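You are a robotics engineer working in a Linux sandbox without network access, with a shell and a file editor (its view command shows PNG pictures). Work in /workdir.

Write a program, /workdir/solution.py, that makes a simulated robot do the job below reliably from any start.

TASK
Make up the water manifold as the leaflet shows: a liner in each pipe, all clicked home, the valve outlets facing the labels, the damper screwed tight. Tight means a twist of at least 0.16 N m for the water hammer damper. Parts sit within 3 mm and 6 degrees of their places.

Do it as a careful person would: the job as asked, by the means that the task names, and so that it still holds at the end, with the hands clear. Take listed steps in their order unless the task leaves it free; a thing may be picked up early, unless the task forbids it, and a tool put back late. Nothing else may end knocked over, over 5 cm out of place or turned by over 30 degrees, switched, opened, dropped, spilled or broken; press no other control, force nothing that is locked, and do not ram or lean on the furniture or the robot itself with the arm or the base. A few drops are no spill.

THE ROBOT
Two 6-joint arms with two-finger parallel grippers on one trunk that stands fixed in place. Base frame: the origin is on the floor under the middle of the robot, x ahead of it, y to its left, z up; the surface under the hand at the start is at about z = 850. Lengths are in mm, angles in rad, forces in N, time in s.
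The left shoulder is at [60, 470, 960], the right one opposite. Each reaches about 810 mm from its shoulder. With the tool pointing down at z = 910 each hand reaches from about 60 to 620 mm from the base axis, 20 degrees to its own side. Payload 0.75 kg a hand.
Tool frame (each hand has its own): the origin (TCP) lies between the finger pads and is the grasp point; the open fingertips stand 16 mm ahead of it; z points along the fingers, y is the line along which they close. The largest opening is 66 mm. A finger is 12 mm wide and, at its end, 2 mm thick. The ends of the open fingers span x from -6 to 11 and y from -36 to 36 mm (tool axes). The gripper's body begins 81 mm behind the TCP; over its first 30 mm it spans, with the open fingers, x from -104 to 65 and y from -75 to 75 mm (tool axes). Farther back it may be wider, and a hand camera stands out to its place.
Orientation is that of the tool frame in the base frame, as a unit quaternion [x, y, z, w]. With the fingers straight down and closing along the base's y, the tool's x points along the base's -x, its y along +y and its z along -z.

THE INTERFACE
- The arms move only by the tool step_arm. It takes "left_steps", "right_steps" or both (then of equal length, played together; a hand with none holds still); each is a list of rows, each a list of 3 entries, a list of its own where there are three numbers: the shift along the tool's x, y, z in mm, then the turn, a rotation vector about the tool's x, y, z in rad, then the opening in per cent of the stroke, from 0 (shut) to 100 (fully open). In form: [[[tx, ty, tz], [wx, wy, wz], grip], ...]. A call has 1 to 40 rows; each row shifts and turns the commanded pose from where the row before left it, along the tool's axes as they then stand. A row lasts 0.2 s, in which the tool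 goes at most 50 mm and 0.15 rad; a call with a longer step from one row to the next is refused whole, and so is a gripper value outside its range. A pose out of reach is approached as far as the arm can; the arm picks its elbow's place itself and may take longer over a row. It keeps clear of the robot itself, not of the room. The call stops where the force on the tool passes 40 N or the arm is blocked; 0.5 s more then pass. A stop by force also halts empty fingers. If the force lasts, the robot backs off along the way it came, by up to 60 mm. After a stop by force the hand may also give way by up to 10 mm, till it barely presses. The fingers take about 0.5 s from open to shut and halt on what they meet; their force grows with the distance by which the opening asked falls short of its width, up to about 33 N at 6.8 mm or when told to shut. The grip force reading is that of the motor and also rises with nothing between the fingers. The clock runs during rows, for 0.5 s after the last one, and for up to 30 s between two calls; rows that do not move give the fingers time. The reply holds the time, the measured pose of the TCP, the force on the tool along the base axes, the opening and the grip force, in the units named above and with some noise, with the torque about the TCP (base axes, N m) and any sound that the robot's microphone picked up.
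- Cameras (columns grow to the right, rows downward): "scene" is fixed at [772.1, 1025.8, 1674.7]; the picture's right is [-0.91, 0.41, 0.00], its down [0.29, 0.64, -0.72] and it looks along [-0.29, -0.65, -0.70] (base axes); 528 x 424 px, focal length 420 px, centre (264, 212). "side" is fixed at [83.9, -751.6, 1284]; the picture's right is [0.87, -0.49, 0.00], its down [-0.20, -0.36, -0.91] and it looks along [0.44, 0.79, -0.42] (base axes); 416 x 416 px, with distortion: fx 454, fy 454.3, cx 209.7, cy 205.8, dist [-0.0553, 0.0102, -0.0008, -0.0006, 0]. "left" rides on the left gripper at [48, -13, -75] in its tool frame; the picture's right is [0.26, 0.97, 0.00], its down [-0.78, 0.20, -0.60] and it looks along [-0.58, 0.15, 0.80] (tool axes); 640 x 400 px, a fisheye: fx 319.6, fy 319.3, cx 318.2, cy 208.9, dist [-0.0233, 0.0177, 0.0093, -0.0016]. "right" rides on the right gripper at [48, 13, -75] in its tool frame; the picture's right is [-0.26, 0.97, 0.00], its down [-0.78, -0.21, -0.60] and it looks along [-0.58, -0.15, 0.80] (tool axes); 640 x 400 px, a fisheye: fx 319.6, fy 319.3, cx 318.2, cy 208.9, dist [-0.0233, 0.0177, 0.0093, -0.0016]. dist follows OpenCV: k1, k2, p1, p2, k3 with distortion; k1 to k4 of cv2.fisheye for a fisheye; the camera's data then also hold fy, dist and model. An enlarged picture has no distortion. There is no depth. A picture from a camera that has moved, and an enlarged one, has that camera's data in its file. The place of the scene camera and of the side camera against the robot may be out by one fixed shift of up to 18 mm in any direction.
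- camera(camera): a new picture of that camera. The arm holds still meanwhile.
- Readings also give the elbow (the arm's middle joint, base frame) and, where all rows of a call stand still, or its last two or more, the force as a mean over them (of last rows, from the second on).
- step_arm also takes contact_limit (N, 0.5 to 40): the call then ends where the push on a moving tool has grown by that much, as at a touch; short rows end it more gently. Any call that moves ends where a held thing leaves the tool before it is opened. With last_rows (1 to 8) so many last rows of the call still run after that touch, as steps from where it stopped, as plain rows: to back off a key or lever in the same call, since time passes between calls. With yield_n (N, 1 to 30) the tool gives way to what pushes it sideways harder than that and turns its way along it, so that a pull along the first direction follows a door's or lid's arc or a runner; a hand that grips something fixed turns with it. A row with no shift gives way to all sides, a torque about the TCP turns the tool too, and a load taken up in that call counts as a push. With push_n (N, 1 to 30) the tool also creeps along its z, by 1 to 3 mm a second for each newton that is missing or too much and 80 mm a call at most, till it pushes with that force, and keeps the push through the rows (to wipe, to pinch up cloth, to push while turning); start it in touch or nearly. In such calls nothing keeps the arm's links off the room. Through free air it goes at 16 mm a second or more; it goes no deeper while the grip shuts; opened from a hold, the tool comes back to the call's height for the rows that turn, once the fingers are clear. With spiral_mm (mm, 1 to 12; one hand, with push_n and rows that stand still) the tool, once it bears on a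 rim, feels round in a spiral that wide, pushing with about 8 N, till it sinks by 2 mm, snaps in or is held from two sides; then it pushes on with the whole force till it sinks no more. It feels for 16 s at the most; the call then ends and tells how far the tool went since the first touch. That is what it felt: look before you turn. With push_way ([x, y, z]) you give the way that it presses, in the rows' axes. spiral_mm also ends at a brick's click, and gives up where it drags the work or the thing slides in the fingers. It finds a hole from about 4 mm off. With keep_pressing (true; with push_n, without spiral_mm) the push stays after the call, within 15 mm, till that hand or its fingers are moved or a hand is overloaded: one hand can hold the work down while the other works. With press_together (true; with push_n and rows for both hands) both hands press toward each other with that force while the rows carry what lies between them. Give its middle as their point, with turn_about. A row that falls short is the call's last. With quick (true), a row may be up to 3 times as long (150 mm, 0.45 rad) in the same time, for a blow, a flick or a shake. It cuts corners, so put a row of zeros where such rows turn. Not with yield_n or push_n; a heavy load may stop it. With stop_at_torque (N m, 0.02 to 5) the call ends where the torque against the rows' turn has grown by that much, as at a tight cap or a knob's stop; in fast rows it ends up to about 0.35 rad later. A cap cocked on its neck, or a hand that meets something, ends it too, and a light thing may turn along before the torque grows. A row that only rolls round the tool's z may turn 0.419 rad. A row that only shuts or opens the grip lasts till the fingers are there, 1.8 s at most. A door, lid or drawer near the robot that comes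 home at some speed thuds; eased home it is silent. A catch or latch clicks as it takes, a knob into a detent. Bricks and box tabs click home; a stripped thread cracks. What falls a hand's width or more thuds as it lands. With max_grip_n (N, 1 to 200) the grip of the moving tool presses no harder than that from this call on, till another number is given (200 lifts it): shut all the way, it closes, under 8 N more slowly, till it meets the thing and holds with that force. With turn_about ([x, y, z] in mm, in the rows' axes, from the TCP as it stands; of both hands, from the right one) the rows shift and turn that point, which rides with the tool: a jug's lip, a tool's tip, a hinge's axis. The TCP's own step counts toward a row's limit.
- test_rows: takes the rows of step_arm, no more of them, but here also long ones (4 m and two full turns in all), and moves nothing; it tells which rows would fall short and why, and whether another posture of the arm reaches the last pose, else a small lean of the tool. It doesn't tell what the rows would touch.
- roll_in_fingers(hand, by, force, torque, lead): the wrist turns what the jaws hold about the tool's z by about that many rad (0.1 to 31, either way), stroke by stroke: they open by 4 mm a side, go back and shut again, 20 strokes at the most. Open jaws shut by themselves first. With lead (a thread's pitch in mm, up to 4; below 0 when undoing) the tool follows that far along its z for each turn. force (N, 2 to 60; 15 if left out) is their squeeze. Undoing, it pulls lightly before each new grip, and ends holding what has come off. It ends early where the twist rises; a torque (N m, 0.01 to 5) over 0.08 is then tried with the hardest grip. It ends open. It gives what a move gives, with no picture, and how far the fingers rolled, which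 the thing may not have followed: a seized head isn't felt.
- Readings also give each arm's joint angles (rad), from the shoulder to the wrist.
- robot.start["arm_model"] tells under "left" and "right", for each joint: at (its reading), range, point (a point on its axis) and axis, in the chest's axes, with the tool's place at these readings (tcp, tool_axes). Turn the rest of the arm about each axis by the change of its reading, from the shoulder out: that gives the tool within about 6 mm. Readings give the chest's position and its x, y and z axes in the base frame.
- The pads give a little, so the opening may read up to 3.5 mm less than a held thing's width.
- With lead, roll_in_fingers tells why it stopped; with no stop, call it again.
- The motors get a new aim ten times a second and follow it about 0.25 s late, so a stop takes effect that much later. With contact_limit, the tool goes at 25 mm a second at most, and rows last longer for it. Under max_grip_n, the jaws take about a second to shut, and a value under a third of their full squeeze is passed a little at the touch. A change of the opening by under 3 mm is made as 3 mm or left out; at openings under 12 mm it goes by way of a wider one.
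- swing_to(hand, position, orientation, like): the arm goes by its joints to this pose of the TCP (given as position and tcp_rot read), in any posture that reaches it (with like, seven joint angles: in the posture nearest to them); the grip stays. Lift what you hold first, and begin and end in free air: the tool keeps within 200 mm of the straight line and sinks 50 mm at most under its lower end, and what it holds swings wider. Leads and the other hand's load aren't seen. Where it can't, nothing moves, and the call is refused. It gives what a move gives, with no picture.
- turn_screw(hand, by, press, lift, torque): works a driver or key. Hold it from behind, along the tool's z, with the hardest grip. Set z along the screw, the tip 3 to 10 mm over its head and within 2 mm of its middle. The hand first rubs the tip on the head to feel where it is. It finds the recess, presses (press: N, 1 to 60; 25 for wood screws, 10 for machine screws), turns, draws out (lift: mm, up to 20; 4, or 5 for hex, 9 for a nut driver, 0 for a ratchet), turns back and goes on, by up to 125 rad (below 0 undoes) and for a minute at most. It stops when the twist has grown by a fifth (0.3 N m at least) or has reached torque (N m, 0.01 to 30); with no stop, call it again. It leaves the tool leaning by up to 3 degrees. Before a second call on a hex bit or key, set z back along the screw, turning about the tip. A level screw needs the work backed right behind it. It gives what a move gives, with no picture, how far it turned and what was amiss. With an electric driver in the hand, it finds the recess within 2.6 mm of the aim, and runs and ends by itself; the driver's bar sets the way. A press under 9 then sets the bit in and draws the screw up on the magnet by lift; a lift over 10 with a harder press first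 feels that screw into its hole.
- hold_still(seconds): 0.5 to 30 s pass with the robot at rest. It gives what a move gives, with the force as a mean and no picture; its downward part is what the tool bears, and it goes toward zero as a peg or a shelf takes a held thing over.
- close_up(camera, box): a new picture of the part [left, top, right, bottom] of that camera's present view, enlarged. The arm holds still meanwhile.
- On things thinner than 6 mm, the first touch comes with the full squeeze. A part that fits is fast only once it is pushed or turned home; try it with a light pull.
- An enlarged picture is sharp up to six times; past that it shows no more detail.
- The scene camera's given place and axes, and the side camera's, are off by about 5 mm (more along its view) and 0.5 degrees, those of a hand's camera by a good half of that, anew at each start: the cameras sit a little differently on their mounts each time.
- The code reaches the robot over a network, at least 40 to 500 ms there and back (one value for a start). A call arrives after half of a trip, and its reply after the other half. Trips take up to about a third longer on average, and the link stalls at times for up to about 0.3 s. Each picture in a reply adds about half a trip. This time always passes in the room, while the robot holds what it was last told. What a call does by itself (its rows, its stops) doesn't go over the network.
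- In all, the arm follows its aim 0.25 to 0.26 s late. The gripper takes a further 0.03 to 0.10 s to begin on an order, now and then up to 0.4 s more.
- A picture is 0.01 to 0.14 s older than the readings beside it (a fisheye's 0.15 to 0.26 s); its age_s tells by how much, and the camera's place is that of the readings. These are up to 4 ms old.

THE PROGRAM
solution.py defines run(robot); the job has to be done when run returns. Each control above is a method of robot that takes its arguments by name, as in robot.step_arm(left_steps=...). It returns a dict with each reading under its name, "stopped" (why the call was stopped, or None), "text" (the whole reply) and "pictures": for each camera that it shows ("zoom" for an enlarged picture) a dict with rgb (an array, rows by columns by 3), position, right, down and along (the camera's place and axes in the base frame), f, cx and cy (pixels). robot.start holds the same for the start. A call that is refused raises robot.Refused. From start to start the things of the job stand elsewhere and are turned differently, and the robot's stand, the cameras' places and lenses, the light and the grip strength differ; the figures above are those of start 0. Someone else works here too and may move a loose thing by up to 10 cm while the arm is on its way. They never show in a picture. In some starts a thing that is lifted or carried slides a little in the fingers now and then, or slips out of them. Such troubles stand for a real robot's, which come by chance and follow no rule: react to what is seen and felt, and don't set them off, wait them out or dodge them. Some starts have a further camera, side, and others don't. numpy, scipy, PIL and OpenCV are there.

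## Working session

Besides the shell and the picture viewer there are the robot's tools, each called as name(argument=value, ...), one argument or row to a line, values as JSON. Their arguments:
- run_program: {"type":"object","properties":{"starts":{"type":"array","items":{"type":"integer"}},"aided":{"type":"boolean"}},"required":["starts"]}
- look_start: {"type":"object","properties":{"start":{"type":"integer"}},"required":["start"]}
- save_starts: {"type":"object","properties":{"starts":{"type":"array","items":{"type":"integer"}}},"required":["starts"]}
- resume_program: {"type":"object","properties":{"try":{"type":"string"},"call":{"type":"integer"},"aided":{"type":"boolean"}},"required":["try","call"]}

Start 0 reads:
clock: 0.0
left_position: [282.2, 58.7, 1073.8]
left_tcp_rot: [0.002, 1.0, 0.007, -0.003]
left_contact_force: [0.0, -0.1, -0.1]
left_torque: [0.04, -0.01, -0.02]
left_opening: 66.0
left_grasp_force: 0.0
left_joint angles: [1.075, 0.422, 0.0, 0.932, 0.0, 1.803, 1.07]
left_elbow: [144.0, 313.9, 1208.9]
right_position: [392.0, -282.6, 1075.1]
right_tcp_rot: [-0.002, 1.0, -0.003, -0.007]
right_contact_force: [-0.1, -0.5, -0.2]
right_torque: [-0.02, 0.01, -0.02]
right_opening: 66.0
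right_grasp_force: 0.1
right_joint angles: [0.513, 0.086, 0.0, 1.415, 0.002, 1.656, 0.51]
right_elbow: [133.9, -428.1, 1254.0]
chest position: [-0.1, -0.0, 960.1]
chest axes: [[1.0, -0.0002, 0.0], [0.0002, 1.0, 0.0], [0.0, 0.0, 1.0]]
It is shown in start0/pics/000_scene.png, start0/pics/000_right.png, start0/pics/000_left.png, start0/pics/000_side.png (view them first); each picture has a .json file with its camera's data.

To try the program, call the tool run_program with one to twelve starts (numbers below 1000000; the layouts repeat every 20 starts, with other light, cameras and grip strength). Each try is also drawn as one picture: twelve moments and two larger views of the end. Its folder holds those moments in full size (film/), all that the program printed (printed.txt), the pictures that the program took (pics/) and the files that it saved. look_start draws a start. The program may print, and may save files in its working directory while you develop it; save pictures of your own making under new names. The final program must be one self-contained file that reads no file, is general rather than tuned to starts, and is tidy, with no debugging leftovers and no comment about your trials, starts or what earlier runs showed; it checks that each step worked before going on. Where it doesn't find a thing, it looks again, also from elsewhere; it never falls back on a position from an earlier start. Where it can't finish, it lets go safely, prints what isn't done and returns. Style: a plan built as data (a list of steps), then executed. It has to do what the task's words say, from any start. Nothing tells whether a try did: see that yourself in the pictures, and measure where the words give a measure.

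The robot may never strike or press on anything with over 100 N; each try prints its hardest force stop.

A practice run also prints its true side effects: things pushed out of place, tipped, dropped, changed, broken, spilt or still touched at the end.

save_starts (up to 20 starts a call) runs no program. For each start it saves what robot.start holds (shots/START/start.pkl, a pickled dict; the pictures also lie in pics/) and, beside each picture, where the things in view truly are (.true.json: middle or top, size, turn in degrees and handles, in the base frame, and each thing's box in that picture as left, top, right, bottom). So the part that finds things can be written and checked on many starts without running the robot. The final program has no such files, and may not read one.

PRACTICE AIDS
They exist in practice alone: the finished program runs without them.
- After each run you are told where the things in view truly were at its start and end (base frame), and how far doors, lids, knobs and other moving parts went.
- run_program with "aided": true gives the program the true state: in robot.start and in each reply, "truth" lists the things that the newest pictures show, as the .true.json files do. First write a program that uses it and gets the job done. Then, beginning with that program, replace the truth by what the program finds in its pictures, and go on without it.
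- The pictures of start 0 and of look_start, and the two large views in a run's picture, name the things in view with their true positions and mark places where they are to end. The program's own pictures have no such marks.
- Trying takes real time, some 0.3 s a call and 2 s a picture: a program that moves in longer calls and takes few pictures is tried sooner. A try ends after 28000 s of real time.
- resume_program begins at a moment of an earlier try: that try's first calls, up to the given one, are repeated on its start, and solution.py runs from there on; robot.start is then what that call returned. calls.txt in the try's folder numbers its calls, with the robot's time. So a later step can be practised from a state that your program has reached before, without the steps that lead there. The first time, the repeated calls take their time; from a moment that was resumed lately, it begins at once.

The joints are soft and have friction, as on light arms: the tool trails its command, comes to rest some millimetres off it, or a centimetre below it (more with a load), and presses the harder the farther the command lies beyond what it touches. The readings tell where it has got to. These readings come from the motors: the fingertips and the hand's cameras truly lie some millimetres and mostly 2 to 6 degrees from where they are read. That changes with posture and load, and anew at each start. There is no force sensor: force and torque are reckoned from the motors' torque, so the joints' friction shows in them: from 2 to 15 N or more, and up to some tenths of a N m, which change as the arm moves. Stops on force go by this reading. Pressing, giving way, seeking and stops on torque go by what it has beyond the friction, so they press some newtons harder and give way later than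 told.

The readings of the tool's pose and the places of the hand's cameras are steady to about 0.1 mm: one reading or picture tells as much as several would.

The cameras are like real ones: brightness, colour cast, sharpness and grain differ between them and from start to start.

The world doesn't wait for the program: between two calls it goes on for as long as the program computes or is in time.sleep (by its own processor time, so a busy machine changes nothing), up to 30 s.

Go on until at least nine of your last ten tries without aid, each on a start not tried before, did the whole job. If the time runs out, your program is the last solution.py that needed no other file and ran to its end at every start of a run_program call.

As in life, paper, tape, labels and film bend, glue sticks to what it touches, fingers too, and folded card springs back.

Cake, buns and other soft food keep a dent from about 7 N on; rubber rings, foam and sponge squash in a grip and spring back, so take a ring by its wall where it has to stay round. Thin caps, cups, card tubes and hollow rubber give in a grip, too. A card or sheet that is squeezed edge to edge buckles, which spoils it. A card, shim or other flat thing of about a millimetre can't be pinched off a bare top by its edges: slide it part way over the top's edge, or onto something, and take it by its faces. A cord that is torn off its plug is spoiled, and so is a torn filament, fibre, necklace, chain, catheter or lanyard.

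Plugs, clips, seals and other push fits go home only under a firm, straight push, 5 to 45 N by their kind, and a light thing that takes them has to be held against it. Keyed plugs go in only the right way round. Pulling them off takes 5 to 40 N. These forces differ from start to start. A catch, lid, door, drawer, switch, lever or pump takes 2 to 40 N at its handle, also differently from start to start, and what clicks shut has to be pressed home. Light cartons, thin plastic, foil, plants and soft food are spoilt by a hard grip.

```bash
cd /workdir; ls -laR . | head -50; cat start0/pics/*.json; nproc; python3 -c "import sys, cv2, numpy, scipy; print(sys.version, cv2.__version__, numpy.__version__, scipy.__version__)"
```

```text
.:
total 16
drwxr-xr-x  4 agent agent 4096 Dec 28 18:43 .
drwxr-xr-x 22 root  root  4096 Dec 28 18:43 ..
drwxr-xr-x  2 agent agent 4096 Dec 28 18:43 pics
drwxr-xr-x  3 agent agent 4096 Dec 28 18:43 start0

./pics:
total 8
drwxr-xr-x 2 agent agent 4096 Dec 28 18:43 .
drwxr-xr-x 4 agent agent 4096 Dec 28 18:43 ..

./start0:
total 12
drwxr-xr-x 3 agent agent 4096 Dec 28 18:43 .
drwxr-xr-x 4 agent agent 4096 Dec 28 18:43 ..
drwxr-xr-x 2 agent agent 4096 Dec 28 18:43 pics

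./start0/pics:
total 1516
drwxr-xr-x 2 agent agent   4096 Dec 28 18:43 .
drwxr-xr-x 3 agent agent   4096 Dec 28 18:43 ..
-rw-r--r-- 1 agent agent    272 Jan  1  1970 000_left.json
-rw-r--r-- 1 agent agent 424206 Jan  1  1970 000_left.png
-rw-r--r-- 1 agent agent    275 Jan  1  1970 000_right.json
-rw-r--r-- 1 agent agent 405313 Jan  1  1970 000_right.png
-rw-r--r-- 1 agent agent    196 Jan  1  1970 000_scene.json
-rw-r--r-- 1 agent agent 413462 Jan  1  1970 000_scene.png
-rw-r--r-- 1 agent agent    275 Jan  1  1970 000_side.json
-rw-r--r-- 1 agent agent 282148 Jan  1  1970 000_side.png
{"position": [234.1, 45.9, 1149.3], "right": [-0.2521, 0.9676, 0.0168], "down": [0.7808, 0.1931, 0.5942], "along": [0.5717, 0.1629, -0.8041], "f": 319.6, "cx": 318.2, "cy": 208.9, "fy": 319.3, "dist": [-0.0233, 0.0177, 0.0093, -0.0016], "model": "fisheye", "age_s": 0.186}{"position": [344.8, -269.0, 1150.7], "right": [0.2531, 0.9674, -0.0083], "down": [0.785, -0.2003, 0.5861], "along": [0.5654, -0.1548, -0.8102], "f": 319.6, "cx": 318.2, "cy": 208.9, "fy": 319.3, "dist": [-0.0233, 0.0177, 0.0093, -0.0016], "model": "fisheye", "age_s": 0.229}{"position": [772.1, 1025.8, 1674.7], "right": [-0.912, 0.4101, 0.0], "down": [0.2857, 0.6354, -0.7174], "along": [-0.2942, -0.6543, -0.6967], "f": 420.0, "cx": 264.0, "cy": 212.0, "age_s": 0.029}{"position": [83.9, -751.6, 1284.0], "right": [0.8722, -0.4892, 0.0], "down": [-0.2039, -0.3635, -0.909], "along": [0.4447, 0.7928, -0.4167], "f": 454.0, "cx": 209.7, "cy": 205.8, "fy": 454.3, "dist": [-0.0553, 0.0102, -0.0008, -0.0006, 0], "model": "radial", "age_s": 0.024}2
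3.13.15 (main, Aug  5 2026, 12:25:43) [GCC 15.3.0] 4.12.0 2.3.5 1.16.1
```

View /workdir/start0/pics/000_scene.png

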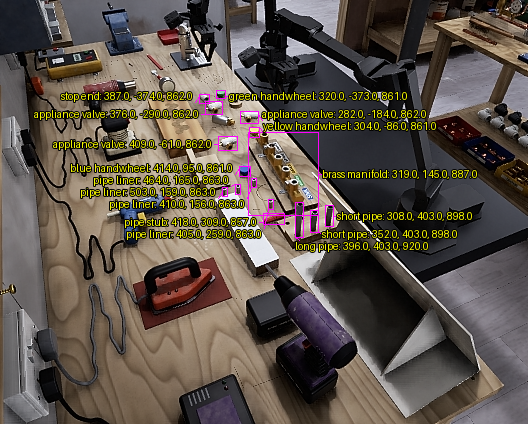

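View /workdir/start0/pics/000_right.png

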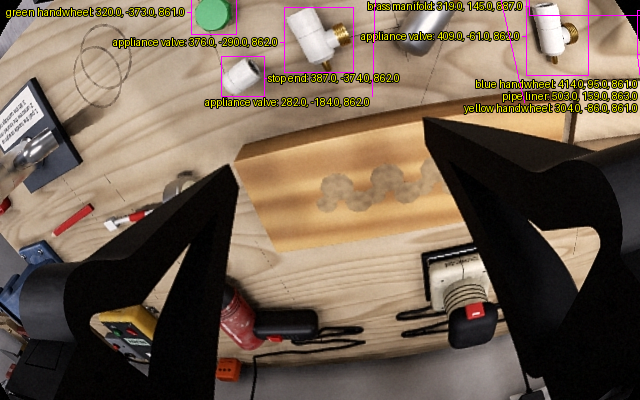

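View /workdir/start0/pics/000_left.png

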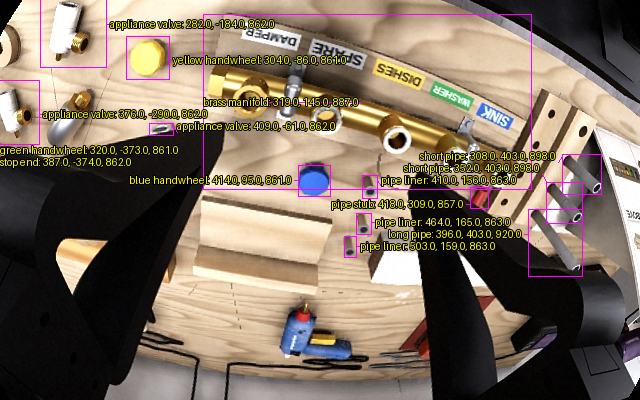

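View /workdir/start0/pics/000_side.png

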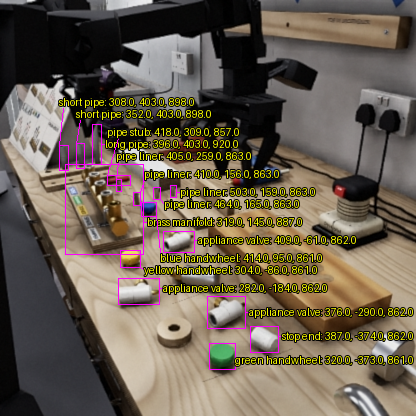

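save_starts(
  starts=[0,1,2,3,4,5,6,7,8,9,10,11,12,13,14,15,16,17,18,19],
)

```text
shots/0: start.pkl, pics/000_scene.true.json, pics/000_right.true.json, pics/000_left.true.json, pics/000_side.true.json
shots/1: start.pkl, pics/000_scene.true.json, pics/000_right.true.json, pics/000_left.true.json, pics/000_side.true.json
shots/2: start.pkl, pics/000_scene.true.json, pics/000_right.true.json, pics/000_left.true.json, pics/000_side.true.json
shots/3: start.pkl, pics/000_scene.true.json, pics/000_right.true.json, pics/000_left.true.json, pics/000_side.true.json
start 4: the simulator could not run this start; take another
shots/5: start.pkl, pics/000_scene.true.json, pics/000_right.true.json, pics/000_left.true.json, pics/000_side.true.json
shots/6: start.pkl, pics/000_scene.true.json, pics/000_right.true.json, pics/000_left.true.json, pics/000_side.true.json
shots/7: start.pkl, pics/000_scene.true.json, pics/000_right.true.json, pics/000_left.true.json, pics/000_side.true.json
shots/8: start.pkl, pics/000_scene.true.json, pics/000_right.true.json, pics/000_left.true.json, pics/000_side.true.json
shots/9: start.pkl, pics/000_scene.true.json, pics/000_right.true.json, pics/000_left.true.json, pics/000_side.true.json
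shots/10: start.pkl, pics/000_scene.true.json, pics/000_right.true.json, pics/000_left.true.json, pics/000_side.true.json
shots/11: start.pkl, pics/000_scene.true.json, pics/000_right.true.json, pics/000_left.true.json, pics/000_side.true.json
shots/12: start.pkl, pics/000_scene.true.json, pics/000_right.true.json, pics/000_left.true.json, pics/000_side.true.json
shots/13: start.pkl, pics/000_scene.true.json, pics/000_right.true.json, pics/000_left.true.json, pics/000_side.true.json
shots/14: start.pkl, pics/000_scene.true.json, pics/000_right.true.json, pics/000_left.true.json, pics/000_side.true.json
shots/15: start.pkl, pics/000_scene.true.json, pics/000_right.true.json, pics/000_left.true.json, pics/000_side.true.json
shots/16: start.pkl, pics/000_scene.true.json, pics/000_right.true.json, pics/000_left.true.json, pics/000_side.true.json
shots/17: start.pkl, pics/000_scene.true.json, pics/000_right.true.json, pics/000_left.true.json, pics/000_side.true.json
shots/18: start.pkl, pics/000_scene.true.json, pics/000_right.true.json, pics/000_left.true.json, pics/000_side.true.json
shots/19: start.pkl, pics/000_scene.true.json, pics/000_right.true.json, pics/000_left.true.json, pics/000_side.true.json
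```

```bash
cd /workdir; ls shots/0 shots/0/pics; cat shots/0/pics/000_scene.true.json; echo; python3 -c "
import pickle
s=pickle.load(open('shots/0/start.pkl','rb'))
for k,v in s.items():
    if k=='pictures':
        for c,p in v.items(): print(c,{a:(b if a!='rgb' else b.shape) for a,b in p.items()})
    else: print(k,':',v)
"
```

```text
shots/0:
pics
start.pkl

shots/0/pics:
000_left.json
000_left.png
000_left.true.json
000_right.json
000_right.png
000_right.true.json
000_scene.json
000_scene.png
000_scene.true.json
000_side.json
000_side.png
000_side.true.json
{"time_s": 0.0, "things": [{"name": "brass manifold", "centre": [319.0, 145.0, 887.0], "size": [330.0, 96.0, 75.0], "yaw": -95.0, "tilt": 0, "foot_top_z": [850.0, 925.0], "box": [248, 132, 318, 215]}, {"name": "pipe liner", "centre": [410.0, 156.0, 863.0], "size": [14.0, 14.0, 27.0], "yaw": 29.0, "tilt": 0, "foot_top_z": [850.0, 877.0], "box": [251, 178, 256, 187]}, {"name": "pipe liner", "centre": [405.0, 259.0, 863.0], "size": [14.0, 14.0, 27.0], "yaw": -145.0, "tilt": 0, "foot_top_z": [850.0, 877.0], "box": [268, 199, 273, 209]}, {"name": "pipe liner", "centre": [503.0, 159.0, 863.0], "size": [14.0, 14.0, 27.0], "yaw": -51.0, "tilt": 0, "foot_top_z": [850.0, 877.0], "box": [222, 187, 227, 196]}, {"name": "pipe liner", "centre": [464.0, 165.0, 863.0], "size": [14.0, 14.0, 27.0], "yaw": 20.0, "tilt": 0, "foot_top_z": [850.0, 877.0], "box": [235, 184, 240, 194]}, {"name": "short pipe", "centre": [352.0, 403.0, 898.0], "size": [15.0, 15.0, 84.0], "yaw": -90.0, "tilt": 0, "foot_top_z": [856.0, 940.0], "box": [310, 210, 318, 232]}, {"name": "appliance valve", "centre": [409.0, -61.0, 862.0], "size": [25.0, 42.0, 62.0], "yaw": 99.0, "tilt": 90, "foot_top_z": [848.0, 876.0], "box": [218, 136, 237, 150]}, {"name":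 "blue handwheel", "centre": [414.0, 95.0, 861.0], "size": [34.0, 34.0, 23.0], "yaw": 179.0, "tilt": 0, "foot_top_z": [850.0, 873.0], "box": [239, 166, 250, 176]}, {"name": "long pipe", "centre": [396.0, 403.0, 920.0], "size": [15.0, 15.0, 128.0], "yaw": -90.0, "tilt": 0, "foot_top_z": [856.0, 984.0], "box": [295, 202, 303, 237]}, {"name": "appliance valve", "centre": [282.0, -184.0, 862.0], "size": [25.0, 42.0, 62.0], "yaw": 71.0, "tilt": 90, "foot_top_z": [848.0, 876.0], "box": [240, 111, 258, 123]}, {"name": "green handwheel", "centre": [320.0, -373.0, 861.0], "size": [34.0, 34.0, 23.0], "yaw": -109.0, "tilt": 0, "foot_top_z": [850.0, 873.0], "box": [216, 90, 225, 98]}, {"name": "short pipe", "centre": [308.0, 403.0, 898.0], "size": [15.0, 15.0, 84.0], "yaw": -90.0, "tilt": 0, "foot_top_z": [856.0, 940.0], "box": [325, 205, 333, 226]}, {"name": "appliance valve", "centre": [376.0, -290.0, 862.0], "size": [25.0, 42.0, 62.0], "yaw": 98.0, "tilt": 90, "foot_top_z": [848.0, 876.0], "box": [205, 101, 222, 114]}, {"name": "yellow handwheel", "centre": [304.0, -86.0, 861.0], "size": [34.0, 34.0, 23.0], "yaw": 0.0, "tilt": 0, "foot_top_z": [850.0, 873.0], "box": [249, 127, 259, 137]}, {"name": "pipe stub", "centre": [418.0, 309.0, 857.0], "size": [15.0, 15.0, 58.0], "yaw": 179.0, "tilt": 90, "foot_top_z": [850.0, 865.0], "box": [263, 213, 284, 224]}, {"name": "stop end", "centre": [387.0, -374.0, 862.0], "size": [25.0, 25.0, 32.0], "yaw": 106.0, "tilt": 88, "foot_top_z": [849.0, 875.0], "box": [199, 94, 209, 103]}]}
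stopped : None
text : clock: 0.0
left_position: [282.2, 58.7, 1073.8]
left_tcp_rot: [0.002, 1.0, 0.007, -0.003]
left_contact_force: [0.0, -0.1, -0.1]
left_torque: [0.04, -0.01, -0.02]
left_opening: 66.0
left_grasp_force: 0.0
left_joint angles: [1.075, 0.422, 0.0, 0.932, 0.0, 1.803, 1.07]
left_elbow: [144.0, 313.9, 1208.9]
right_position: [392.0, -282.6, 1075.1]
right_tcp_rot: [-0.002, 1.0, -0.003, -0.007]
right_contact_force: [-0.1, -0.5, -0.2]
right_torque: [-0.02, 0.01, -0.02]
right_opening: 66.0
right_grasp_force: 0.1
right_joint angles: [0.513, 0.086, 0.0, 1.415, 0.002, 1.656, 0.51]
right_elbow: [133.9, -428.1, 1254.0]
chest position: [-0.1, -0.0, 960.1]
chest axes: [[1.0, -0.0002, 0.0], [0.0002, 1.0, 0.0], [0.0, 0.0, 1.0]]
clock : 0.0
left_position : [282.2, 58.7, 1073.8]
left_tcp_rot : [0.002, 1.0, 0.007, -0.003]
left_contact_force : [0.0, -0.1, -0.1]
left_torque : [0.04, -0.01, -0.02]
left_opening : 66.0
left_grasp_force : 0.0
left_joint angles : [1.075, 0.422, 0.0, 0.932, 0.0, 1.803, 1.07]
left_elbow : [144.0, 313.9, 1208.9]
right_position : [392.0, -282.6, 1075.1]
right_tcp_rot : [-0.002, 1.0, -0.003, -0.007]
right_contact_force : [-0.1, -0.5, -0.2]
right_torque : [-0.02, 0.01, -0.02]
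right_opening : 66.0
right_grasp_force : 0.1
right_joint angles : [0.513, 0.086, 0.0, 1.415, 0.002, 1.656, 0.51]
right_elbow : [133.9, -428.1, 1254.0]
chest position : [-0.1, -0.0, 960.1]
chest axes : [[1.0, -0.0002, 0.0], [0.0002, 1.0, 0.0], [0.0, 0.0, 1.0]]
scene {'position': array([ 772.1, 1025.8, 1674.7]), 'right': array([-0.912 ,  0.4101,  0.    ]), 'down': array([ 0.2857,  0.6354, -0.7174]), 'along': array([-0.2942, -0.6543, -0.6967]), 'f': 420.0, 'cx': 264.0, 'cy': 212.0, 'age_s': 0.029, 'rgb': (424, 528, 3)}
right {'position': array([ 344.8, -269. , 1150.7]), 'right': array([ 0.2531,  0.9674, -0.0083]), 'down': array([ 0.785 , -0.2003,  0.5861]), 'along': array([ 0.5654, -0.1548, -0.8102]), 'f': 319.6, 'cx': 318.2, 'cy': 208.9, 'fy': 319.3, 'dist': array([-0.0233,  0.0177,  0.0093, -0.0016]), 'model': 'fisheye', 'age_s': 0.229, 'rgb': (400, 640, 3)}
left {'position': array([ 234.1,   45.9, 1149.3]), 'right': array([-0.2521,  0.9676,  0.0168]), 'down': array([0.7808, 0.1931, 0.5942]), 'along': array([ 0.5717,  0.1629, -0.8041]), 'f': 319.6, 'cx': 318.2, 'cy': 208.9, 'fy': 319.3, 'dist': array([-0.0233,  0.0177,  0.0093, -0.0016]), 'model': 'fisheye', 'age_s': 0.186, 'rgb': (400, 640, 3)}
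side {'position': array([  83.9, -751.6, 1284. ]), 'right': array([ 0.8722, -0.4892,  0.    ]), 'down': array([-0.2039, -0.3635, -0.909 ]), 'along': array([ 0.4447,  0.7928, -0.4167]), 'f': 454.0, 'cx': 209.7, 'cy': 205.8, 'fy': 454.3, 'dist': array([-0.0553,  0.0102, -0.0008, -0.0006,  0.    ]), 'model': 'radial', 'age_s': 0.024, 'rgb': (416, 416, 3)}
arm_model : {'left': {'at': [1.0753, 0.42307, 0.0, 0.93218, -0.00017, 1.80258, 1.07024], 'range': [[-3.05433, 3.05433], [-1.81514, 1.22173], [0.0, 0.0], [0.03491, 3.10669], [-3.05433, 3.05433], [-1.8326, 2.19911], [-3.05433, 3.05433]], 'point': [[60.0, 470.0, -48.1], [60.0, 470.0, 0.0], [60.0, 470.0, 0.0], [144.4, 313.9, 249.1], [237.3, 142.0, 291.9], [283.7, 56.1, 313.3], [283.0, 57.6, 208.6]], 'axis': [[0.0, 0.0, -1.0], [0.8797, 0.4755, 0.0], [0.0, 0.0, 0.0], [0.8797, 0.4755, 0.0], [-0.4645, 0.8593, -0.2139], [0.8797, 0.4756, 0.0002], [0.0075, -0.0143, 0.9999]], 'slides': [False, False, False, False, False, False, False], 'tcp': [282.3, 58.9, 113.6], 'tool_axes': [[-1.0, 0.0041, 0.0067], [0.0042, 0.9999, 0.0142], [-0.0067, 0.0142, -0.9999]]}, 'right': {'at': [0.51295, 0.08622, 0.0, 1.41476, 0.00227, 1.65719, 0.50929], 'range': [[-3.05433, 3.05433], [-1.81514, 1.22173], [0.0, 0.0], [0.03491, 3.10669], [-3.05433, 3.05433], [-1.8326, 2.19911], [-3.05433, 3.05433]], 'point': [[60.0, -470.0, -48.0], [60.0, -470.0, 0.0], [60.0, -470.0, 0.0], [134.2, -428.2, 293.8], [308.1, -330.3, 307.7], [395.0, -281.3, 314.7], [393.3, -282.0, 209.9]], 'axis': [[0.0, 0.0, 1.0], [-0.4908, 0.8713, 0.0], [0.0, 0.0, 0.0], [-0.4908, 0.8713, 0.0], [0.8692, 0.4896, 0.0697], [-0.4909, 0.8712, 0.0023], [-0.0156, -0.0061, -0.9999]], 'slides': [False, False, False, False, False, False, False], 'tcp': [391.9, -282.5, 115.0], 'tool_axes': [[-0.9999, -0.003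, 0.0148], [-0.0031, 1.0, -0.0061], [-0.0148, -0.0061, -0.9999]]}}
```

```bash
cd /workdir; python3 -c "
import json,glob
for s in range(20):
    try:
        d={}
        for c in ['scene','left','right','side']:
            try: t=json.load(open(f'shots/{s}/pics/000_{c}.true.json'))
            except FileNotFoundError: continue
            if s==0 and c=='scene': print(type(t))
            print(s,c,len(t))
    except Exception as e: print(s,e)
" | head -30
```

```text
<class 'dict'>
0 scene 2
0 left 2
0 right 2
0 side 2
1 scene 2
1 left 2
1 right 2
1 side 2
2 scene 2
2 left 2
2 right 2
2 side 2
3 scene 2
3 left 2
3 right 2
3 side 2
5 scene 2
5 left 2
5 right 2
5 side 2
6 scene 2
6 left 2
6 right 2
6 side 2
7 scene 2
7 left 2
7 right 2
7 side 2
8 scene 2
```

```bash
cd /workdir; python3 -c "
import json,glob,pickle
for s in range(20):
    d={}
    cams=[]
    for c in ['scene','left','right','side']:
        try: t=json.load(open(f'shots/{s}/pics/000_{c}.true.json'))
        except FileNotFoundError: continue
        cams.append(c)
        for th in t['things']:
            d[(th['name'],tuple(th['centre']))]=th
    if not d: continue
    st=pickle.load(open(f'shots/{s}/start.pkl','rb'))
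    print('==',s,cams,st['left_position'],st['right_position'],st['chest position'], st['pictures']['scene']['position'])
    if s<4:
      for k in sorted(d):
        th=d[k]; print('   ',th['name'],th['centre'],th['size'],th['yaw'],th['tilt'],th['foot_top_z'], {a:b for a,b in th.items() if a not in ('name','centre','size','yaw','tilt','foot_top_z','box')} or '')
"
```

```text
== 0 ['scene', 'left', 'right', 'side'] [282.2, 58.7, 1073.8] [392.0, -282.6, 1075.1] [-0.1, -0.0, 960.1] [ 772.1 1025.8 1674.7]
    appliance valve [282.0, -184.0, 862.0] [25.0, 42.0, 62.0] 71.0 90 [848.0, 876.0] 
    appliance valve [376.0, -290.0, 862.0] [25.0, 42.0, 62.0] 98.0 90 [848.0, 876.0] 
    appliance valve [409.0, -61.0, 862.0] [25.0, 42.0, 62.0] 99.0 90 [848.0, 876.0] 
    blue handwheel [414.0, 95.0, 861.0] [34.0, 34.0, 23.0] 179.0 0 [850.0, 873.0] 
    brass manifold [319.0, 145.0, 887.0] [330.0, 96.0, 75.0] -95.0 0 [850.0, 925.0] 
    green handwheel [320.0, -373.0, 861.0] [34.0, 34.0, 23.0] -109.0 0 [850.0, 873.0] 
    long pipe [396.0, 403.0, 920.0] [15.0, 15.0, 128.0] -90.0 0 [856.0, 984.0] 
    pipe liner [405.0, 259.0, 863.0] [14.0, 14.0, 27.0] -145.0 0 [850.0, 877.0] 
    pipe liner [410.0, 156.0, 863.0] [14.0, 14.0, 27.0] 29.0 0 [850.0, 877.0] 
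    pipe liner [464.0, 165.0, 863.0] [14.0, 14.0, 27.0] 20.0 0 [850.0, 877.0] 
    pipe liner [503.0, 159.0, 863.0] [14.0, 14.0, 27.0] -51.0 0 [850.0, 877.0] 
    pipe stub [418.0, 309.0, 857.0] [15.0, 15.0, 58.0] 179.0 90 [850.0, 865.0] 
    short pipe [308.0, 403.0, 898.0] [15.0, 15.0, 84.0] -90.0 0 [856.0, 940.0] 
    short pipe [352.0, 403.0, 898.0] [15.0, 15.0, 84.0] -90.0 0 [856.0, 940.0] 
    stop end [387.0, -374.0, 862.0] [25.0, 25.0, 32.0] 106.0 88 [849.0, 875.0] 
    yellow handwheel [304.0, -86.0, 861.0] [34.0, 34.0, 23.0] 0.0 0 [850.0, 873.0] 
== 1 ['scene', 'left', 'right', 'side'] [269.7, 105.5, 1073.5] [301.1, -185.6, 1136.8] [0.0, -0.1, 960.0] [-133.3    5.1 1467.9]
    appliance valve [385.0, -321.0, 862.0] [25.0, 42.0, 62.0] 121.0 90 [848.0, 876.0] 
    appliance valve [386.0, -192.0, 862.0] [25.0, 42.0, 62.0] 54.0 90 [848.0, 876.0] 
    appliance valve [399.0, -28.0, 862.0] [25.0, 42.0, 62.0] 106.0 90 [848.0, 876.0] 
    blue handwheel [425.0, 53.0, 861.0] [34.0, 34.0, 23.0] -132.0 0 [850.0, 873.0] 
    brass manifold [335.0, 180.0, 887.0] [330.0, 96.0, 75.0] -90.0 0 [850.0, 925.0] 
    green handwheel [260.0, -182.0, 861.0] [34.0, 34.0, 23.0] 101.0 0 [850.0, 873.0] 
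    long pipe [380.0, 453.0, 920.0] [15.0, 15.0, 128.0] -88.0 0 [856.0, 984.0] 
    pipe liner [262.0, 250.0, 863.0] [14.0, 14.0, 27.0] 155.0 0 [850.0, 877.0] 
    pipe liner [424.0, 166.0, 863.0] [14.0, 14.0, 27.0] 63.0 0 [850.0, 877.0] 
    pipe liner [441.0, 376.0, 863.0] [14.0, 14.0, 27.0] -82.0 0 [850.0, 877.0] 
    pipe liner [471.0, 210.0, 863.0] [14.0, 14.0, 27.0] 145.0 0 [850.0, 877.0] 
    pipe stub [428.0, 280.0, 857.0] [15.0, 15.0, 58.0] -178.0 90 [850.0, 865.0] 
    short pipe [292.0, 451.0, 898.0] [15.0, 15.0, 84.0] -88.0 0 [856.0, 940.0] 
    short pipe [336.0, 452.0, 898.0] [15.0, 15.0, 84.0] -88.0 0 [856.0, 940.0] 
    stop end [273.0, -373.0, 862.0] [25.0, 25.0, 32.0] -143.0 88 [849.0, 875.0] 
    yellow handwheel [249.0, -24.0, 861.0] [34.0, 34.0, 23.0] 64.0 0 [850.0, 873.0] 
== 2 ['scene', 'left', 'right', 'side'] [316.0, 274.9, 1158.9] [280.6, -62.9, 1073.0] [0.1, 0.0, 960.0] [ -85.4 1087.5 1658.8]
    appliance valve [344.0, -23.0, 862.0] [25.0, 42.0, 62.0] -48.0 90 [848.0, 876.0] 
    appliance valve [410.0, -154.0, 862.0] [25.0, 42.0, 62.0] -14.0 90 [848.0, 876.0] 
    appliance valve [413.0, -79.0, 862.0] [25.0, 42.0, 62.0] -20.0 90 [848.0, 876.0] 
    blue handwheel [340.0, -129.0, 861.0] [34.0, 34.0, 23.0] 72.0 0 [850.0, 873.0] 
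    brass manifold [365.0, 204.0, 887.0] [330.0, 96.0, 75.0] -87.0 0 [850.0, 925.0] 
    green handwheel [424.0, -229.0, 861.0] [34.0, 34.0, 23.0] 20.0 0 [850.0, 873.0] 
    long pipe [474.0, 470.0, 920.0] [15.0, 15.0, 128.0] -97.0 0 [856.0, 984.0] 
    pipe liner [277.0, 154.0, 863.0] [14.0, 14.0, 27.0] -20.0 0 [850.0, 877.0] 
    pipe liner [309.0, 532.0, 863.0] [14.0, 14.0, 27.0] 42.0 0 [850.0, 877.0] 
    pipe liner [462.0, 267.0, 863.0] [14.0, 14.0, 27.0] 113.0 0 [850.0, 877.0] 
    pipe liner [466.0, 215.0, 863.0] [14.0, 14.0, 27.0] 64.0 0 [850.0, 877.0] 
    pipe stub [340.0, 398.0, 857.0] [15.0, 15.0, 58.0] -99.0 90 [847.0, 868.0] 
    short pipe [386.0, 481.0, 898.0] [15.0, 15.0, 84.0] -97.0 0 [856.0, 940.0] 
    short pipe [430.0, 475.0, 898.0] [15.0, 15.0, 84.0] -97.0 0 [856.0, 940.0] 
    stop end [456.0, 26.0, 862.0] [25.0, 25.0, 32.0] 178.0 88 [849.0, 875.0] 
    yellow handwheel [320.0, -313.0, 861.0] [34.0, 34.0, 23.0] -59.0 0 [850.0, 873.0] 
== 3 ['scene', 'left', 'right', 'side'] [301.3, 185.3, 1074.8] [268.1, -107.7, 1074.2] [0.0, 0.2, 960.1] [ 921.1 1211.3 1406. ]
    appliance valve [447.0, -8.0, 862.0] [25.0, 42.0, 62.0] -165.0 90 [848.0, 876.0] 
    appliance valve [466.0, -224.0, 862.0] [25.0, 42.0, 62.0] -61.0 90 [848.0, 876.0] 
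    appliance valve [514.0, -40.0, 862.0] [25.0, 42.0, 62.0] -139.0 90 [848.0, 876.0] 
    blue handwheel [375.0, -15.0, 861.0] [34.0, 34.0, 23.0] -37.0 0 [850.0, 873.0] 
    brass manifold [435.0, 232.0, 887.0] [330.0, 96.0, 75.0] -89.0 0 [850.0, 925.0] 
    green handwheel [499.0, -154.0, 861.0] [34.0, 34.0, 23.0] 147.0 0 [850.0, 873.0] 
    long pipe [492.0, 489.0, 920.0] [15.0, 15.0, 128.0] -94.0 0 [856.0, 984.0] 
    pipe liner [340.0, 206.0, 863.0] [14.0, 14.0, 27.0] 66.0 0 [850.0, 877.0] 
    pipe liner [356.0, 301.0, 863.0] [14.0, 14.0, 27.0] -66.0 0 [850.0, 877.0] 
    pipe liner [514.0, 327.0, 863.0] [14.0, 14.0, 27.0] -107.0 0 [850.0, 877.0] 
    pipe liner [542.0, 445.0, 863.0] [14.0, 14.0, 27.0] -81.0 0 [850.0, 877.0] 
    pipe stub [541.0, 510.0, 857.0] [15.0, 15.0, 58.0] -97.0 90 [850.0, 865.0] 
    short pipe [404.0, 495.0, 898.0] [15.0, 15.0, 84.0] -94.0 0 [856.0, 940.0] 
    short pipe [448.0, 492.0, 898.0] [15.0, 15.0, 84.0] -94.0 0 [856.0, 940.0] 
    stop end [429.0, -135.0, 862.0] [25.0, 25.0, 32.0] 100.0 88 [849.0, 875.0] 
    yellow handwheel [371.0, -99.0, 861.0] [34.0, 34.0, 23.0] 178.0 0 [850.0, 873.0] 
== 5 ['scene', 'left', 'right', 'side'] [281.0, 63.8, 1072.6] [288.7, -204.2, 1116.0] [-0.1, -0.1, 960.0] [ 672.9  759.  1841.3]
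== 6 ['scene', 'left', 'right', 'side'] [345.2, 236.2, 1074.2] [288.4, -18.2, 1072.8] [-0.1, -0.1, 960.0] [-131.6   10.1 1469.7]
== 7 ['scene', 'left', 'right', 'side'] [282.3, 59.0, 1072.6] [306.6, -175.3, 1122.3] [0.1, -0.0, 960.2] [-119.7   -3.1 1481.3]
== 8 ['scene', 'left', 'right', 'side'] [280.4, 67.7, 1073.2] [353.7, -222.0, 1074.1] [-0.2, -0.1, 960.0] [-125.     5.3 1475.6]
== 9 ['scene', 'left', 'right', 'side'] [270.3, 102.0, 1073.8] [304.7, -179.0, 1074.4] [-0.1, -0.0, 960.2] [-121.6    3.8 1479.1]
== 10 ['scene', 'left', 'right', 'side'] [286.6, 32.5, 1073.4] [350.7, -226.8, 1074.1] [-0.0, 0.1, 960.0] [-1.0770e+02  1.3000e+00  1.4983e+03]
== 11 ['scene', 'left', 'right', 'side'] [271.6, 99.4, 1114.0] [316.1, -157.9, 1074.4] [0.1, -0.0, 960.1] [-110.7    9.4 1494.1]
== 12 ['scene', 'left', 'right', 'side'] [279.8, 71.1, 1073.1] [264.1, -115.4, 1120.5] [0.0, -0.2, 960.1] [ 736.4  706.6 1875.5]
== 13 ['scene', 'left', 'right', 'side'] [285.0, 42.9, 1072.7] [316.6, -272.7, 1075.1] [0.1, 0.1, 960.0] [ 727.5  795.8 1729.4]
== 14 ['scene', 'left', 'right', 'side'] [340.1, 243.3, 1074.9] [284.3, -46.2, 1074.0] [0.1, -0.1, 960.0] [ 851.6  -98.3 1852.3]
== 15 ['scene', 'left', 'right', 'side'] [312.9, 277.5, 1166.9] [395.5, -471.3, 1035.5] [-0.1, 0.0, 960.0] [-396.4 -515.1 1627.2]
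== 16 ['scene', 'left', 'right', 'side'] [412.2, 347.2, 1074.1] [285.4, -42.9, 1073.1] [-0.1, 0.0, 960.2] [ 899.4 1077.2 1637. ]
== 17 ['scene', 'left', 'right', 'side'] [264.1, 117.8, 1073.8] [265.0, -114.0, 1074.2] [-0.0, 0.0, 960.1] [-122.    -3.4 1478.7]
== 18 ['scene', 'left', 'right', 'side'] [269.7, 103.0, 1101.4] [310.3, -168.9, 1074.0] [0.0, 0.2, 960.0] [-112.4   -8.8 1491.3]
== 19 ['scene', 'left', 'right', 'side'] [383.7, 276.5, 1073.8] [286.8, -30.3, 1072.6] [-0.1, -0.0, 960.0] [ 842.1 -115.1 1868.8]
```

```bash
cd /workdir; mkdir -p v; python3 -c "
import cv2,numpy as np
for n,ss in enumerate([[0,1,2,3],[5,6,7,8]]):
    ims=[cv2.resize(cv2.imread(f'shots/{s}/pics/000_scene.png'),None,fx=1.5,fy=1.5,interpolation=cv2.INTER_CUBIC) for s in ss]
    h=max(i.shape[0] for i in ims);w=max(i.shape[1] for i in ims)
    o=np.zeros((2*h,2*w,3),np.uint8)
    for k,i in enumerate(ims): o[k//2*h:k//2*h+i.shape[0],k%2*w:k%2*w+i.shape[1]]=i
    cv2.imwrite(f'v/sc{n}.png',o)
"
```

```text
(no output)
```

View /workdir/v/sc0.png

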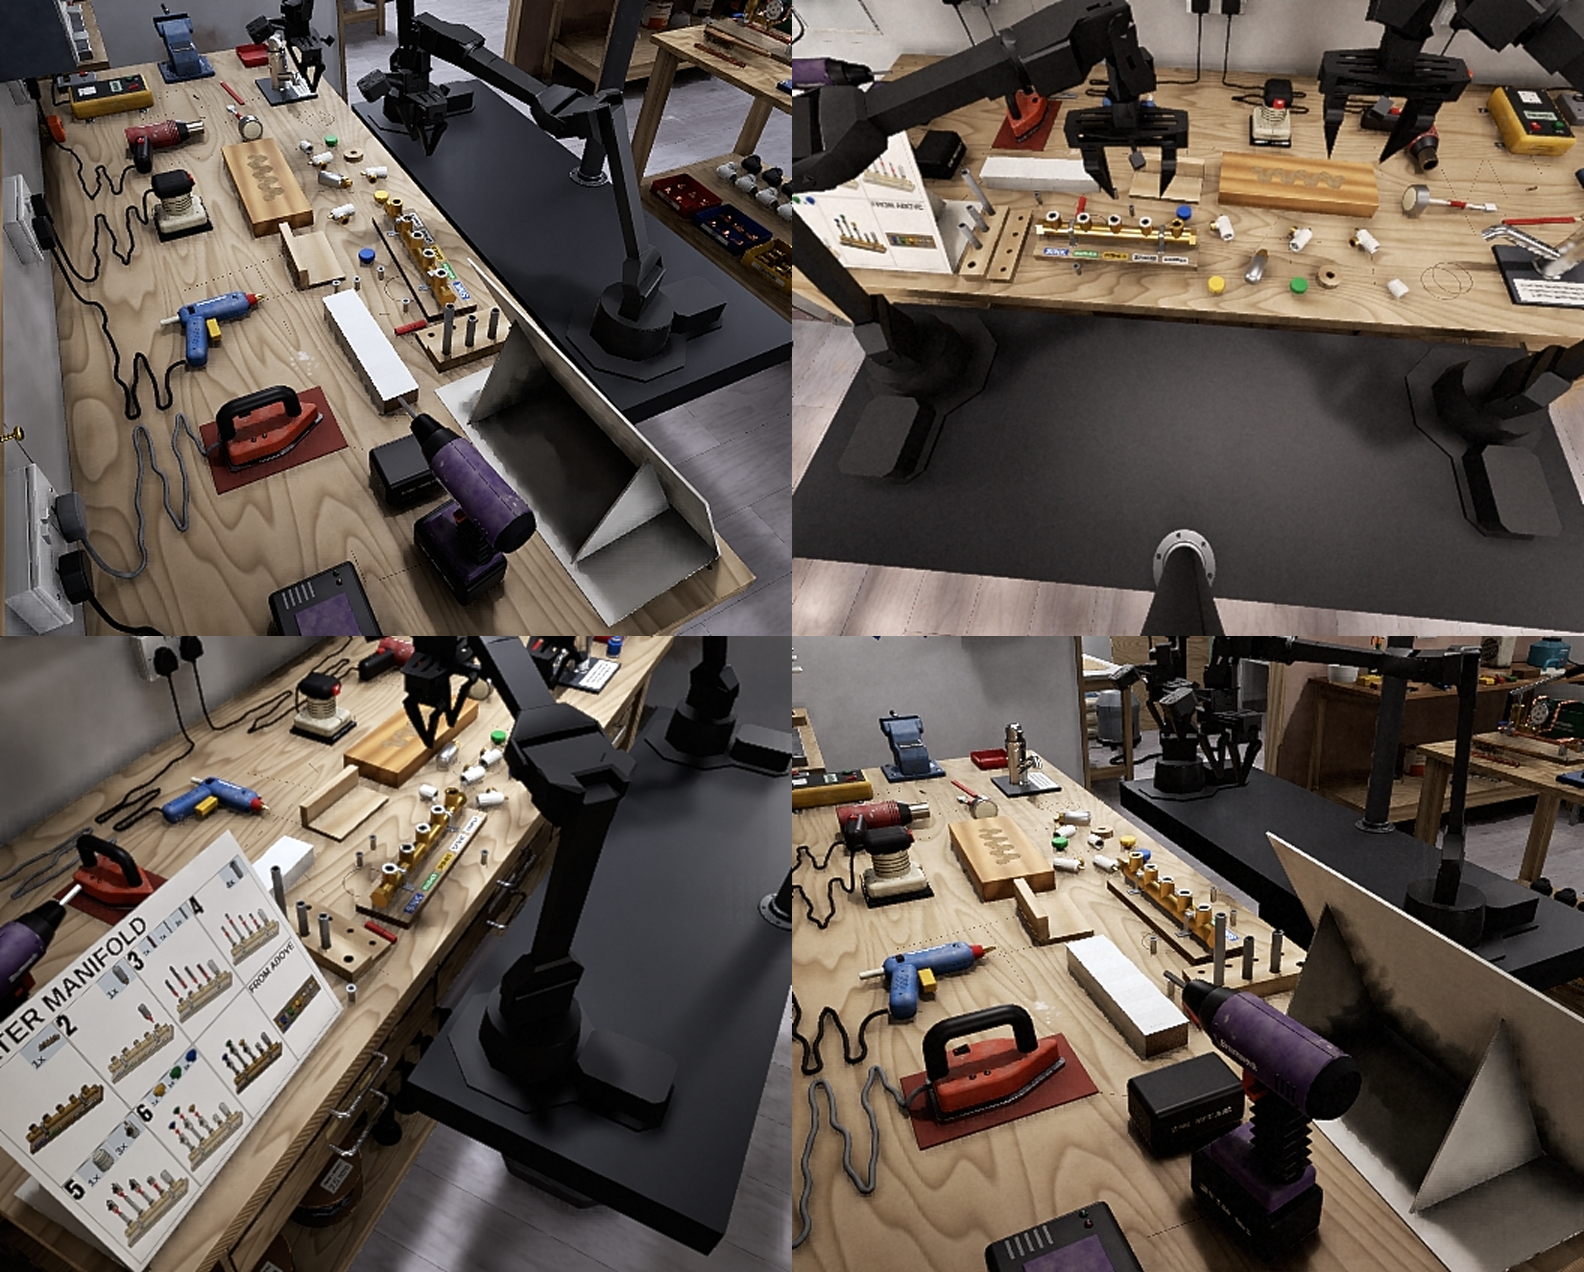

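```bash
cd /workdir; cat > solution.py <<'EOF'
import cv2, numpy as np
def run(robot):
    def sv(n,p): cv2.imwrite(n+'.png', p['rgb'][:,:,::-1])
    boxes=[[0,120,240,424],[0,220,80,340],[60,190,140,310],[90,160,180,260],[130,140,215,240],[50,310,140,400],[90,280,180,365],[140,240,200,320],[155,195,225,275],[230,40,350,200]]
    for i,b in enumerate(boxes):
        r=robot.close_up(camera='scene',box=b)
        print(r['text'], {k:(v if k!='rgb' else v.shape) for k,v in r['pictures']['zoom'].items()})
        sv(f'z{i}',r['pictures']['zoom'])
EOF
```

```text
(no output)
```

run_program(
  starts=[2],
  aided=true,
)

```text
start 2: the program ran to its end; ended at 1 s after 10 calls; force stops 0; side effects: none; picture: runs/002_start2/film.png
truly, at the start (base frame, mm): brass manifold middle [365.0, 204.0, 887.0], turned -87.0 degrees; pipe liner middle [466.0, 215.0, 863.0], turned 64.0 degrees; pipe liner middle [462.0, 267.0, 863.0], turned 113.0 degrees; pipe liner middle [309.0, 532.0, 863.0], turned 42.0 degrees; pipe liner middle [277.0, 154.0, 863.0], turned -20.0 degrees; short pipe middle [430.0, 475.0, 898.0], turned -97.0 degrees; appliance valve middle [410.0, -154.0, 862.0], turned -14.0 degrees; blue handwheel middle [340.0, -129.0, 861.0], turned 72.0 degrees; long pipe middle [474.0, 470.0, 920.0], turned -97.0 degrees; appliance valve middle [344.0, -23.0, 862.0], turned -48.0 degrees; green handwheel middle [424.0, -229.0, 861.0], turned 20.0 degrees; short pipe middle [386.0, 481.0, 898.0], turned -97.0 degrees; appliance valve middle [413.0, -79.0, 862.0], turned -20.0 degrees; yellow handwheel middle [320.0, -313.0, 861.0], turned -59.0 degrees; pipe stub middle [340.0, 398.0, 857.0], turned -99.0 degrees; stop end middle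 [456.0, 26.0, 862.0], turned 178.0 degrees
truly, at the end (base frame, mm): brass manifold middle [365.0, 204.0, 887.0], turned -87.0 degrees; pipe liner middle [466.0, 215.0, 863.0], turned 64.0 degrees; pipe liner middle [462.0, 267.0, 863.0], turned 113.0 degrees; pipe liner middle [309.0, 532.0, 863.0], turned 42.0 degrees; pipe liner middle [277.0, 154.0, 863.0], turned -20.0 degrees; short pipe middle [430.0, 475.0, 898.0], turned -97.0 degrees; appliance valve middle [410.0, -154.0, 862.0], turned -14.0 degrees; blue handwheel middle [340.0, -129.0, 861.0], turned 72.0 degrees; long pipe middle [474.0, 470.0, 920.0], turned -97.0 degrees; appliance valve middle [344.0, -23.0, 862.0], turned -48.0 degrees; green handwheel middle [424.0, -229.0, 861.0], turned 20.0 degrees; short pipe middle [386.0, 481.0, 898.0], turned -97.0 degrees; appliance valve middle [413.0, -79.0, 862.0], turned -20.0 degrees; yellow handwheel middle [320.0, -313.0, 861.0], turned -59.0 degrees; pipe stub middle [340.0, 398.0, 857.0], turned -99.0 degrees; stop end middle [456.0, 26.0, 862.0], turned 178.0 degrees
': 1690.2, 'cx': 932.8, 'cy': -28.3, 'age_s': 0.106, 'rgb': (424, 528, 3)}
3.53 times; it has an f, cx and cy of its own {'position': array([ -85.4, 1087.5, 1658.8]), 'right': array([-0.8624, -0.5062,  0.    ]), 'down': array([-0.3647,  0.6213, -0.6935]), 'along': array([ 0.3511, -0.5981, -0.7204]), 'f': 1690.2, 'cx': 843.5, 'cy': 77.7, 'age_s': 0.083, 'rgb': (424, 528, 3)}
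4.24 times; it has an f, cx and cy of its own {'position': array([ -85.4, 1087.5, 1658.8]), 'right': array([-0.8624, -0.5062,  0.    ]), 'down': array([-0.3647,  0.6213, -0.6935]), 'along': array([ 0.3511, -0.5981, -0.7204]), 'f': 2028.3, 'cx': 811.0, 'cy': 220.5, 'age_s': 0.06, 'rgb': (424, 528, 3)}
4.24 times; it has an f, cx and cy of its own {'position': array([ -85.4, 1087.5, 1658.8]), 'right': array([-0.8624, -0.5062,  0.    ]), 'down': array([-0.3647,  0.6213, -0.6935]), 'along': array([ 0.3511, -0.5981, -0.7204]), 'f': 2028.3, 'cx': 652.0, 'cy': 305.3, 'age_s': 0.114, 'rgb': (424, 528, 3)}
4.71 times; it has an f, cx and cy of its own {'position': array([ -85.4, 1087.5, 1658.8]), 'right': array([-0.8624, -0.5062,  0.    ]), 'down': array([-0.3647,  0.6213, -0.6935]), 'along': array([ 0.3511, -0.5981, -0.7204]), 'f': 2253.6, 'cx': 1060.2, 'cy': -461.7, 'age_s': 0.081, 'rgb': (424, 528, 3)}
4.99 times; it has an f, cx and cy of its own {'position': array([ -85.4, 1087.5, 1658.8]), 'right': array([-0.8624, -0.5062,  0.    ]), 'down': array([-0.3647,  0.6213, -0.6935]), 'along': array([ 0.3511, -0.5981, -0.7204]), 'f': 2386.2, 'cx': 907.5, 'cy': -339.2, 'age_s': 0.068, 'rgb': (424, 528, 3)}
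5.30 times; it has an f, cx and cy of its own {'position': array([ -85.4, 1087.5, 1658.8]), 'right': array([-0.8624, -0.5062,  0.    ]), 'down': array([-0.3647,  0.6213, -0.6935]), 'along': array([ 0.3511, -0.5981, -0.7204]), 'f': 2535.3, 'cx': 762.2, 'cy': -148.4, 'age_s': 0.111, 'rgb': (424, 528, 3)}
5.30 times; it has an f, cx and cy of its own {'position': array([ -85.4, 1087.5, 1658.8]), 'right': array([-0.8624, -0.5062,  0.    ]), 'down': array([-0.3647,  0.6213, -0.6935]), 'along': array([ 0.3511, -0.5981, -0.7204]), 'f': 2535.3, 'cx': 656.2, 'cy': 90.1, 'age_s': 0.098, 'rgb': (424, 528, 3)}
2.65 times; it has an f, cx and cy of its own {'position': array([ -85.4, 1087.5, 1658.8]), 'right': array([-0.8624, -0.5062,  0.    ]), 'down': array([-0.3647,  0.6213, -0.6935]), 'along': array([ 0.3511, -0.5981, -0.7204]), 'f': 1267.7, 'cx': 195.1, 'cy': 455.8, 'age_s': 0.075, 'rgb': (424, 528, 3)}
```

```bash
cd /workdir; ls -R runs | head -60; cat runs/002_start2/calls.txt; python3 -c "
import cv2,numpy as np
ims=[cv2.imread(f'runs/002_start2/z{i}.png') for i in range(9)]
o=np.vstack([np.hstack(ims[i*3:i*3+3]) for i in range(3)])
cv2.imwrite('v/leaf.png',o)
"
```

```text
runs:
002_start2

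runs/002_start2:
calls.txt
film
film.png
pics
printed.txt
solution.py
z0.png
z1.png
z2.png
z3.png
z4.png
z5.png
z6.png
z7.png
z8.png
z9.png

runs/002_start2/film:
00_0s.png
01_0s.png
02_0s.png
03_0s.png
04_0s.png
05_0s.png
06_1s.png
07_1s.png
08_1s.png
09_1s.png
10_1s.png
11_1s.png

runs/002_start2/pics:
000_left.json
000_left.png
000_right.json
000_right.png
000_scene.json
000_scene.png
000_side.json
000_side.png
001_zoom.json
001_zoom.png
002_zoom.json
002_zoom.png
003_zoom.json
003_zoom.png
004_zoom.json
004_zoom.png
005_zoom.json
005_zoom.png
006_zoom.json
006_zoom.png
007_zoom.json
007_zoom.png
008_zoom.json
008_zoom.png
1 0.1 s close_up
2 0.2 s close_up
3 0.3 s close_up
4 0.4 s close_up
5 0.5 s close_up
6 0.6 s close_up
7 0.8 s close_up
8 0.9 s close_up
9 1.0 s close_up
10 1.1 s close_up
```

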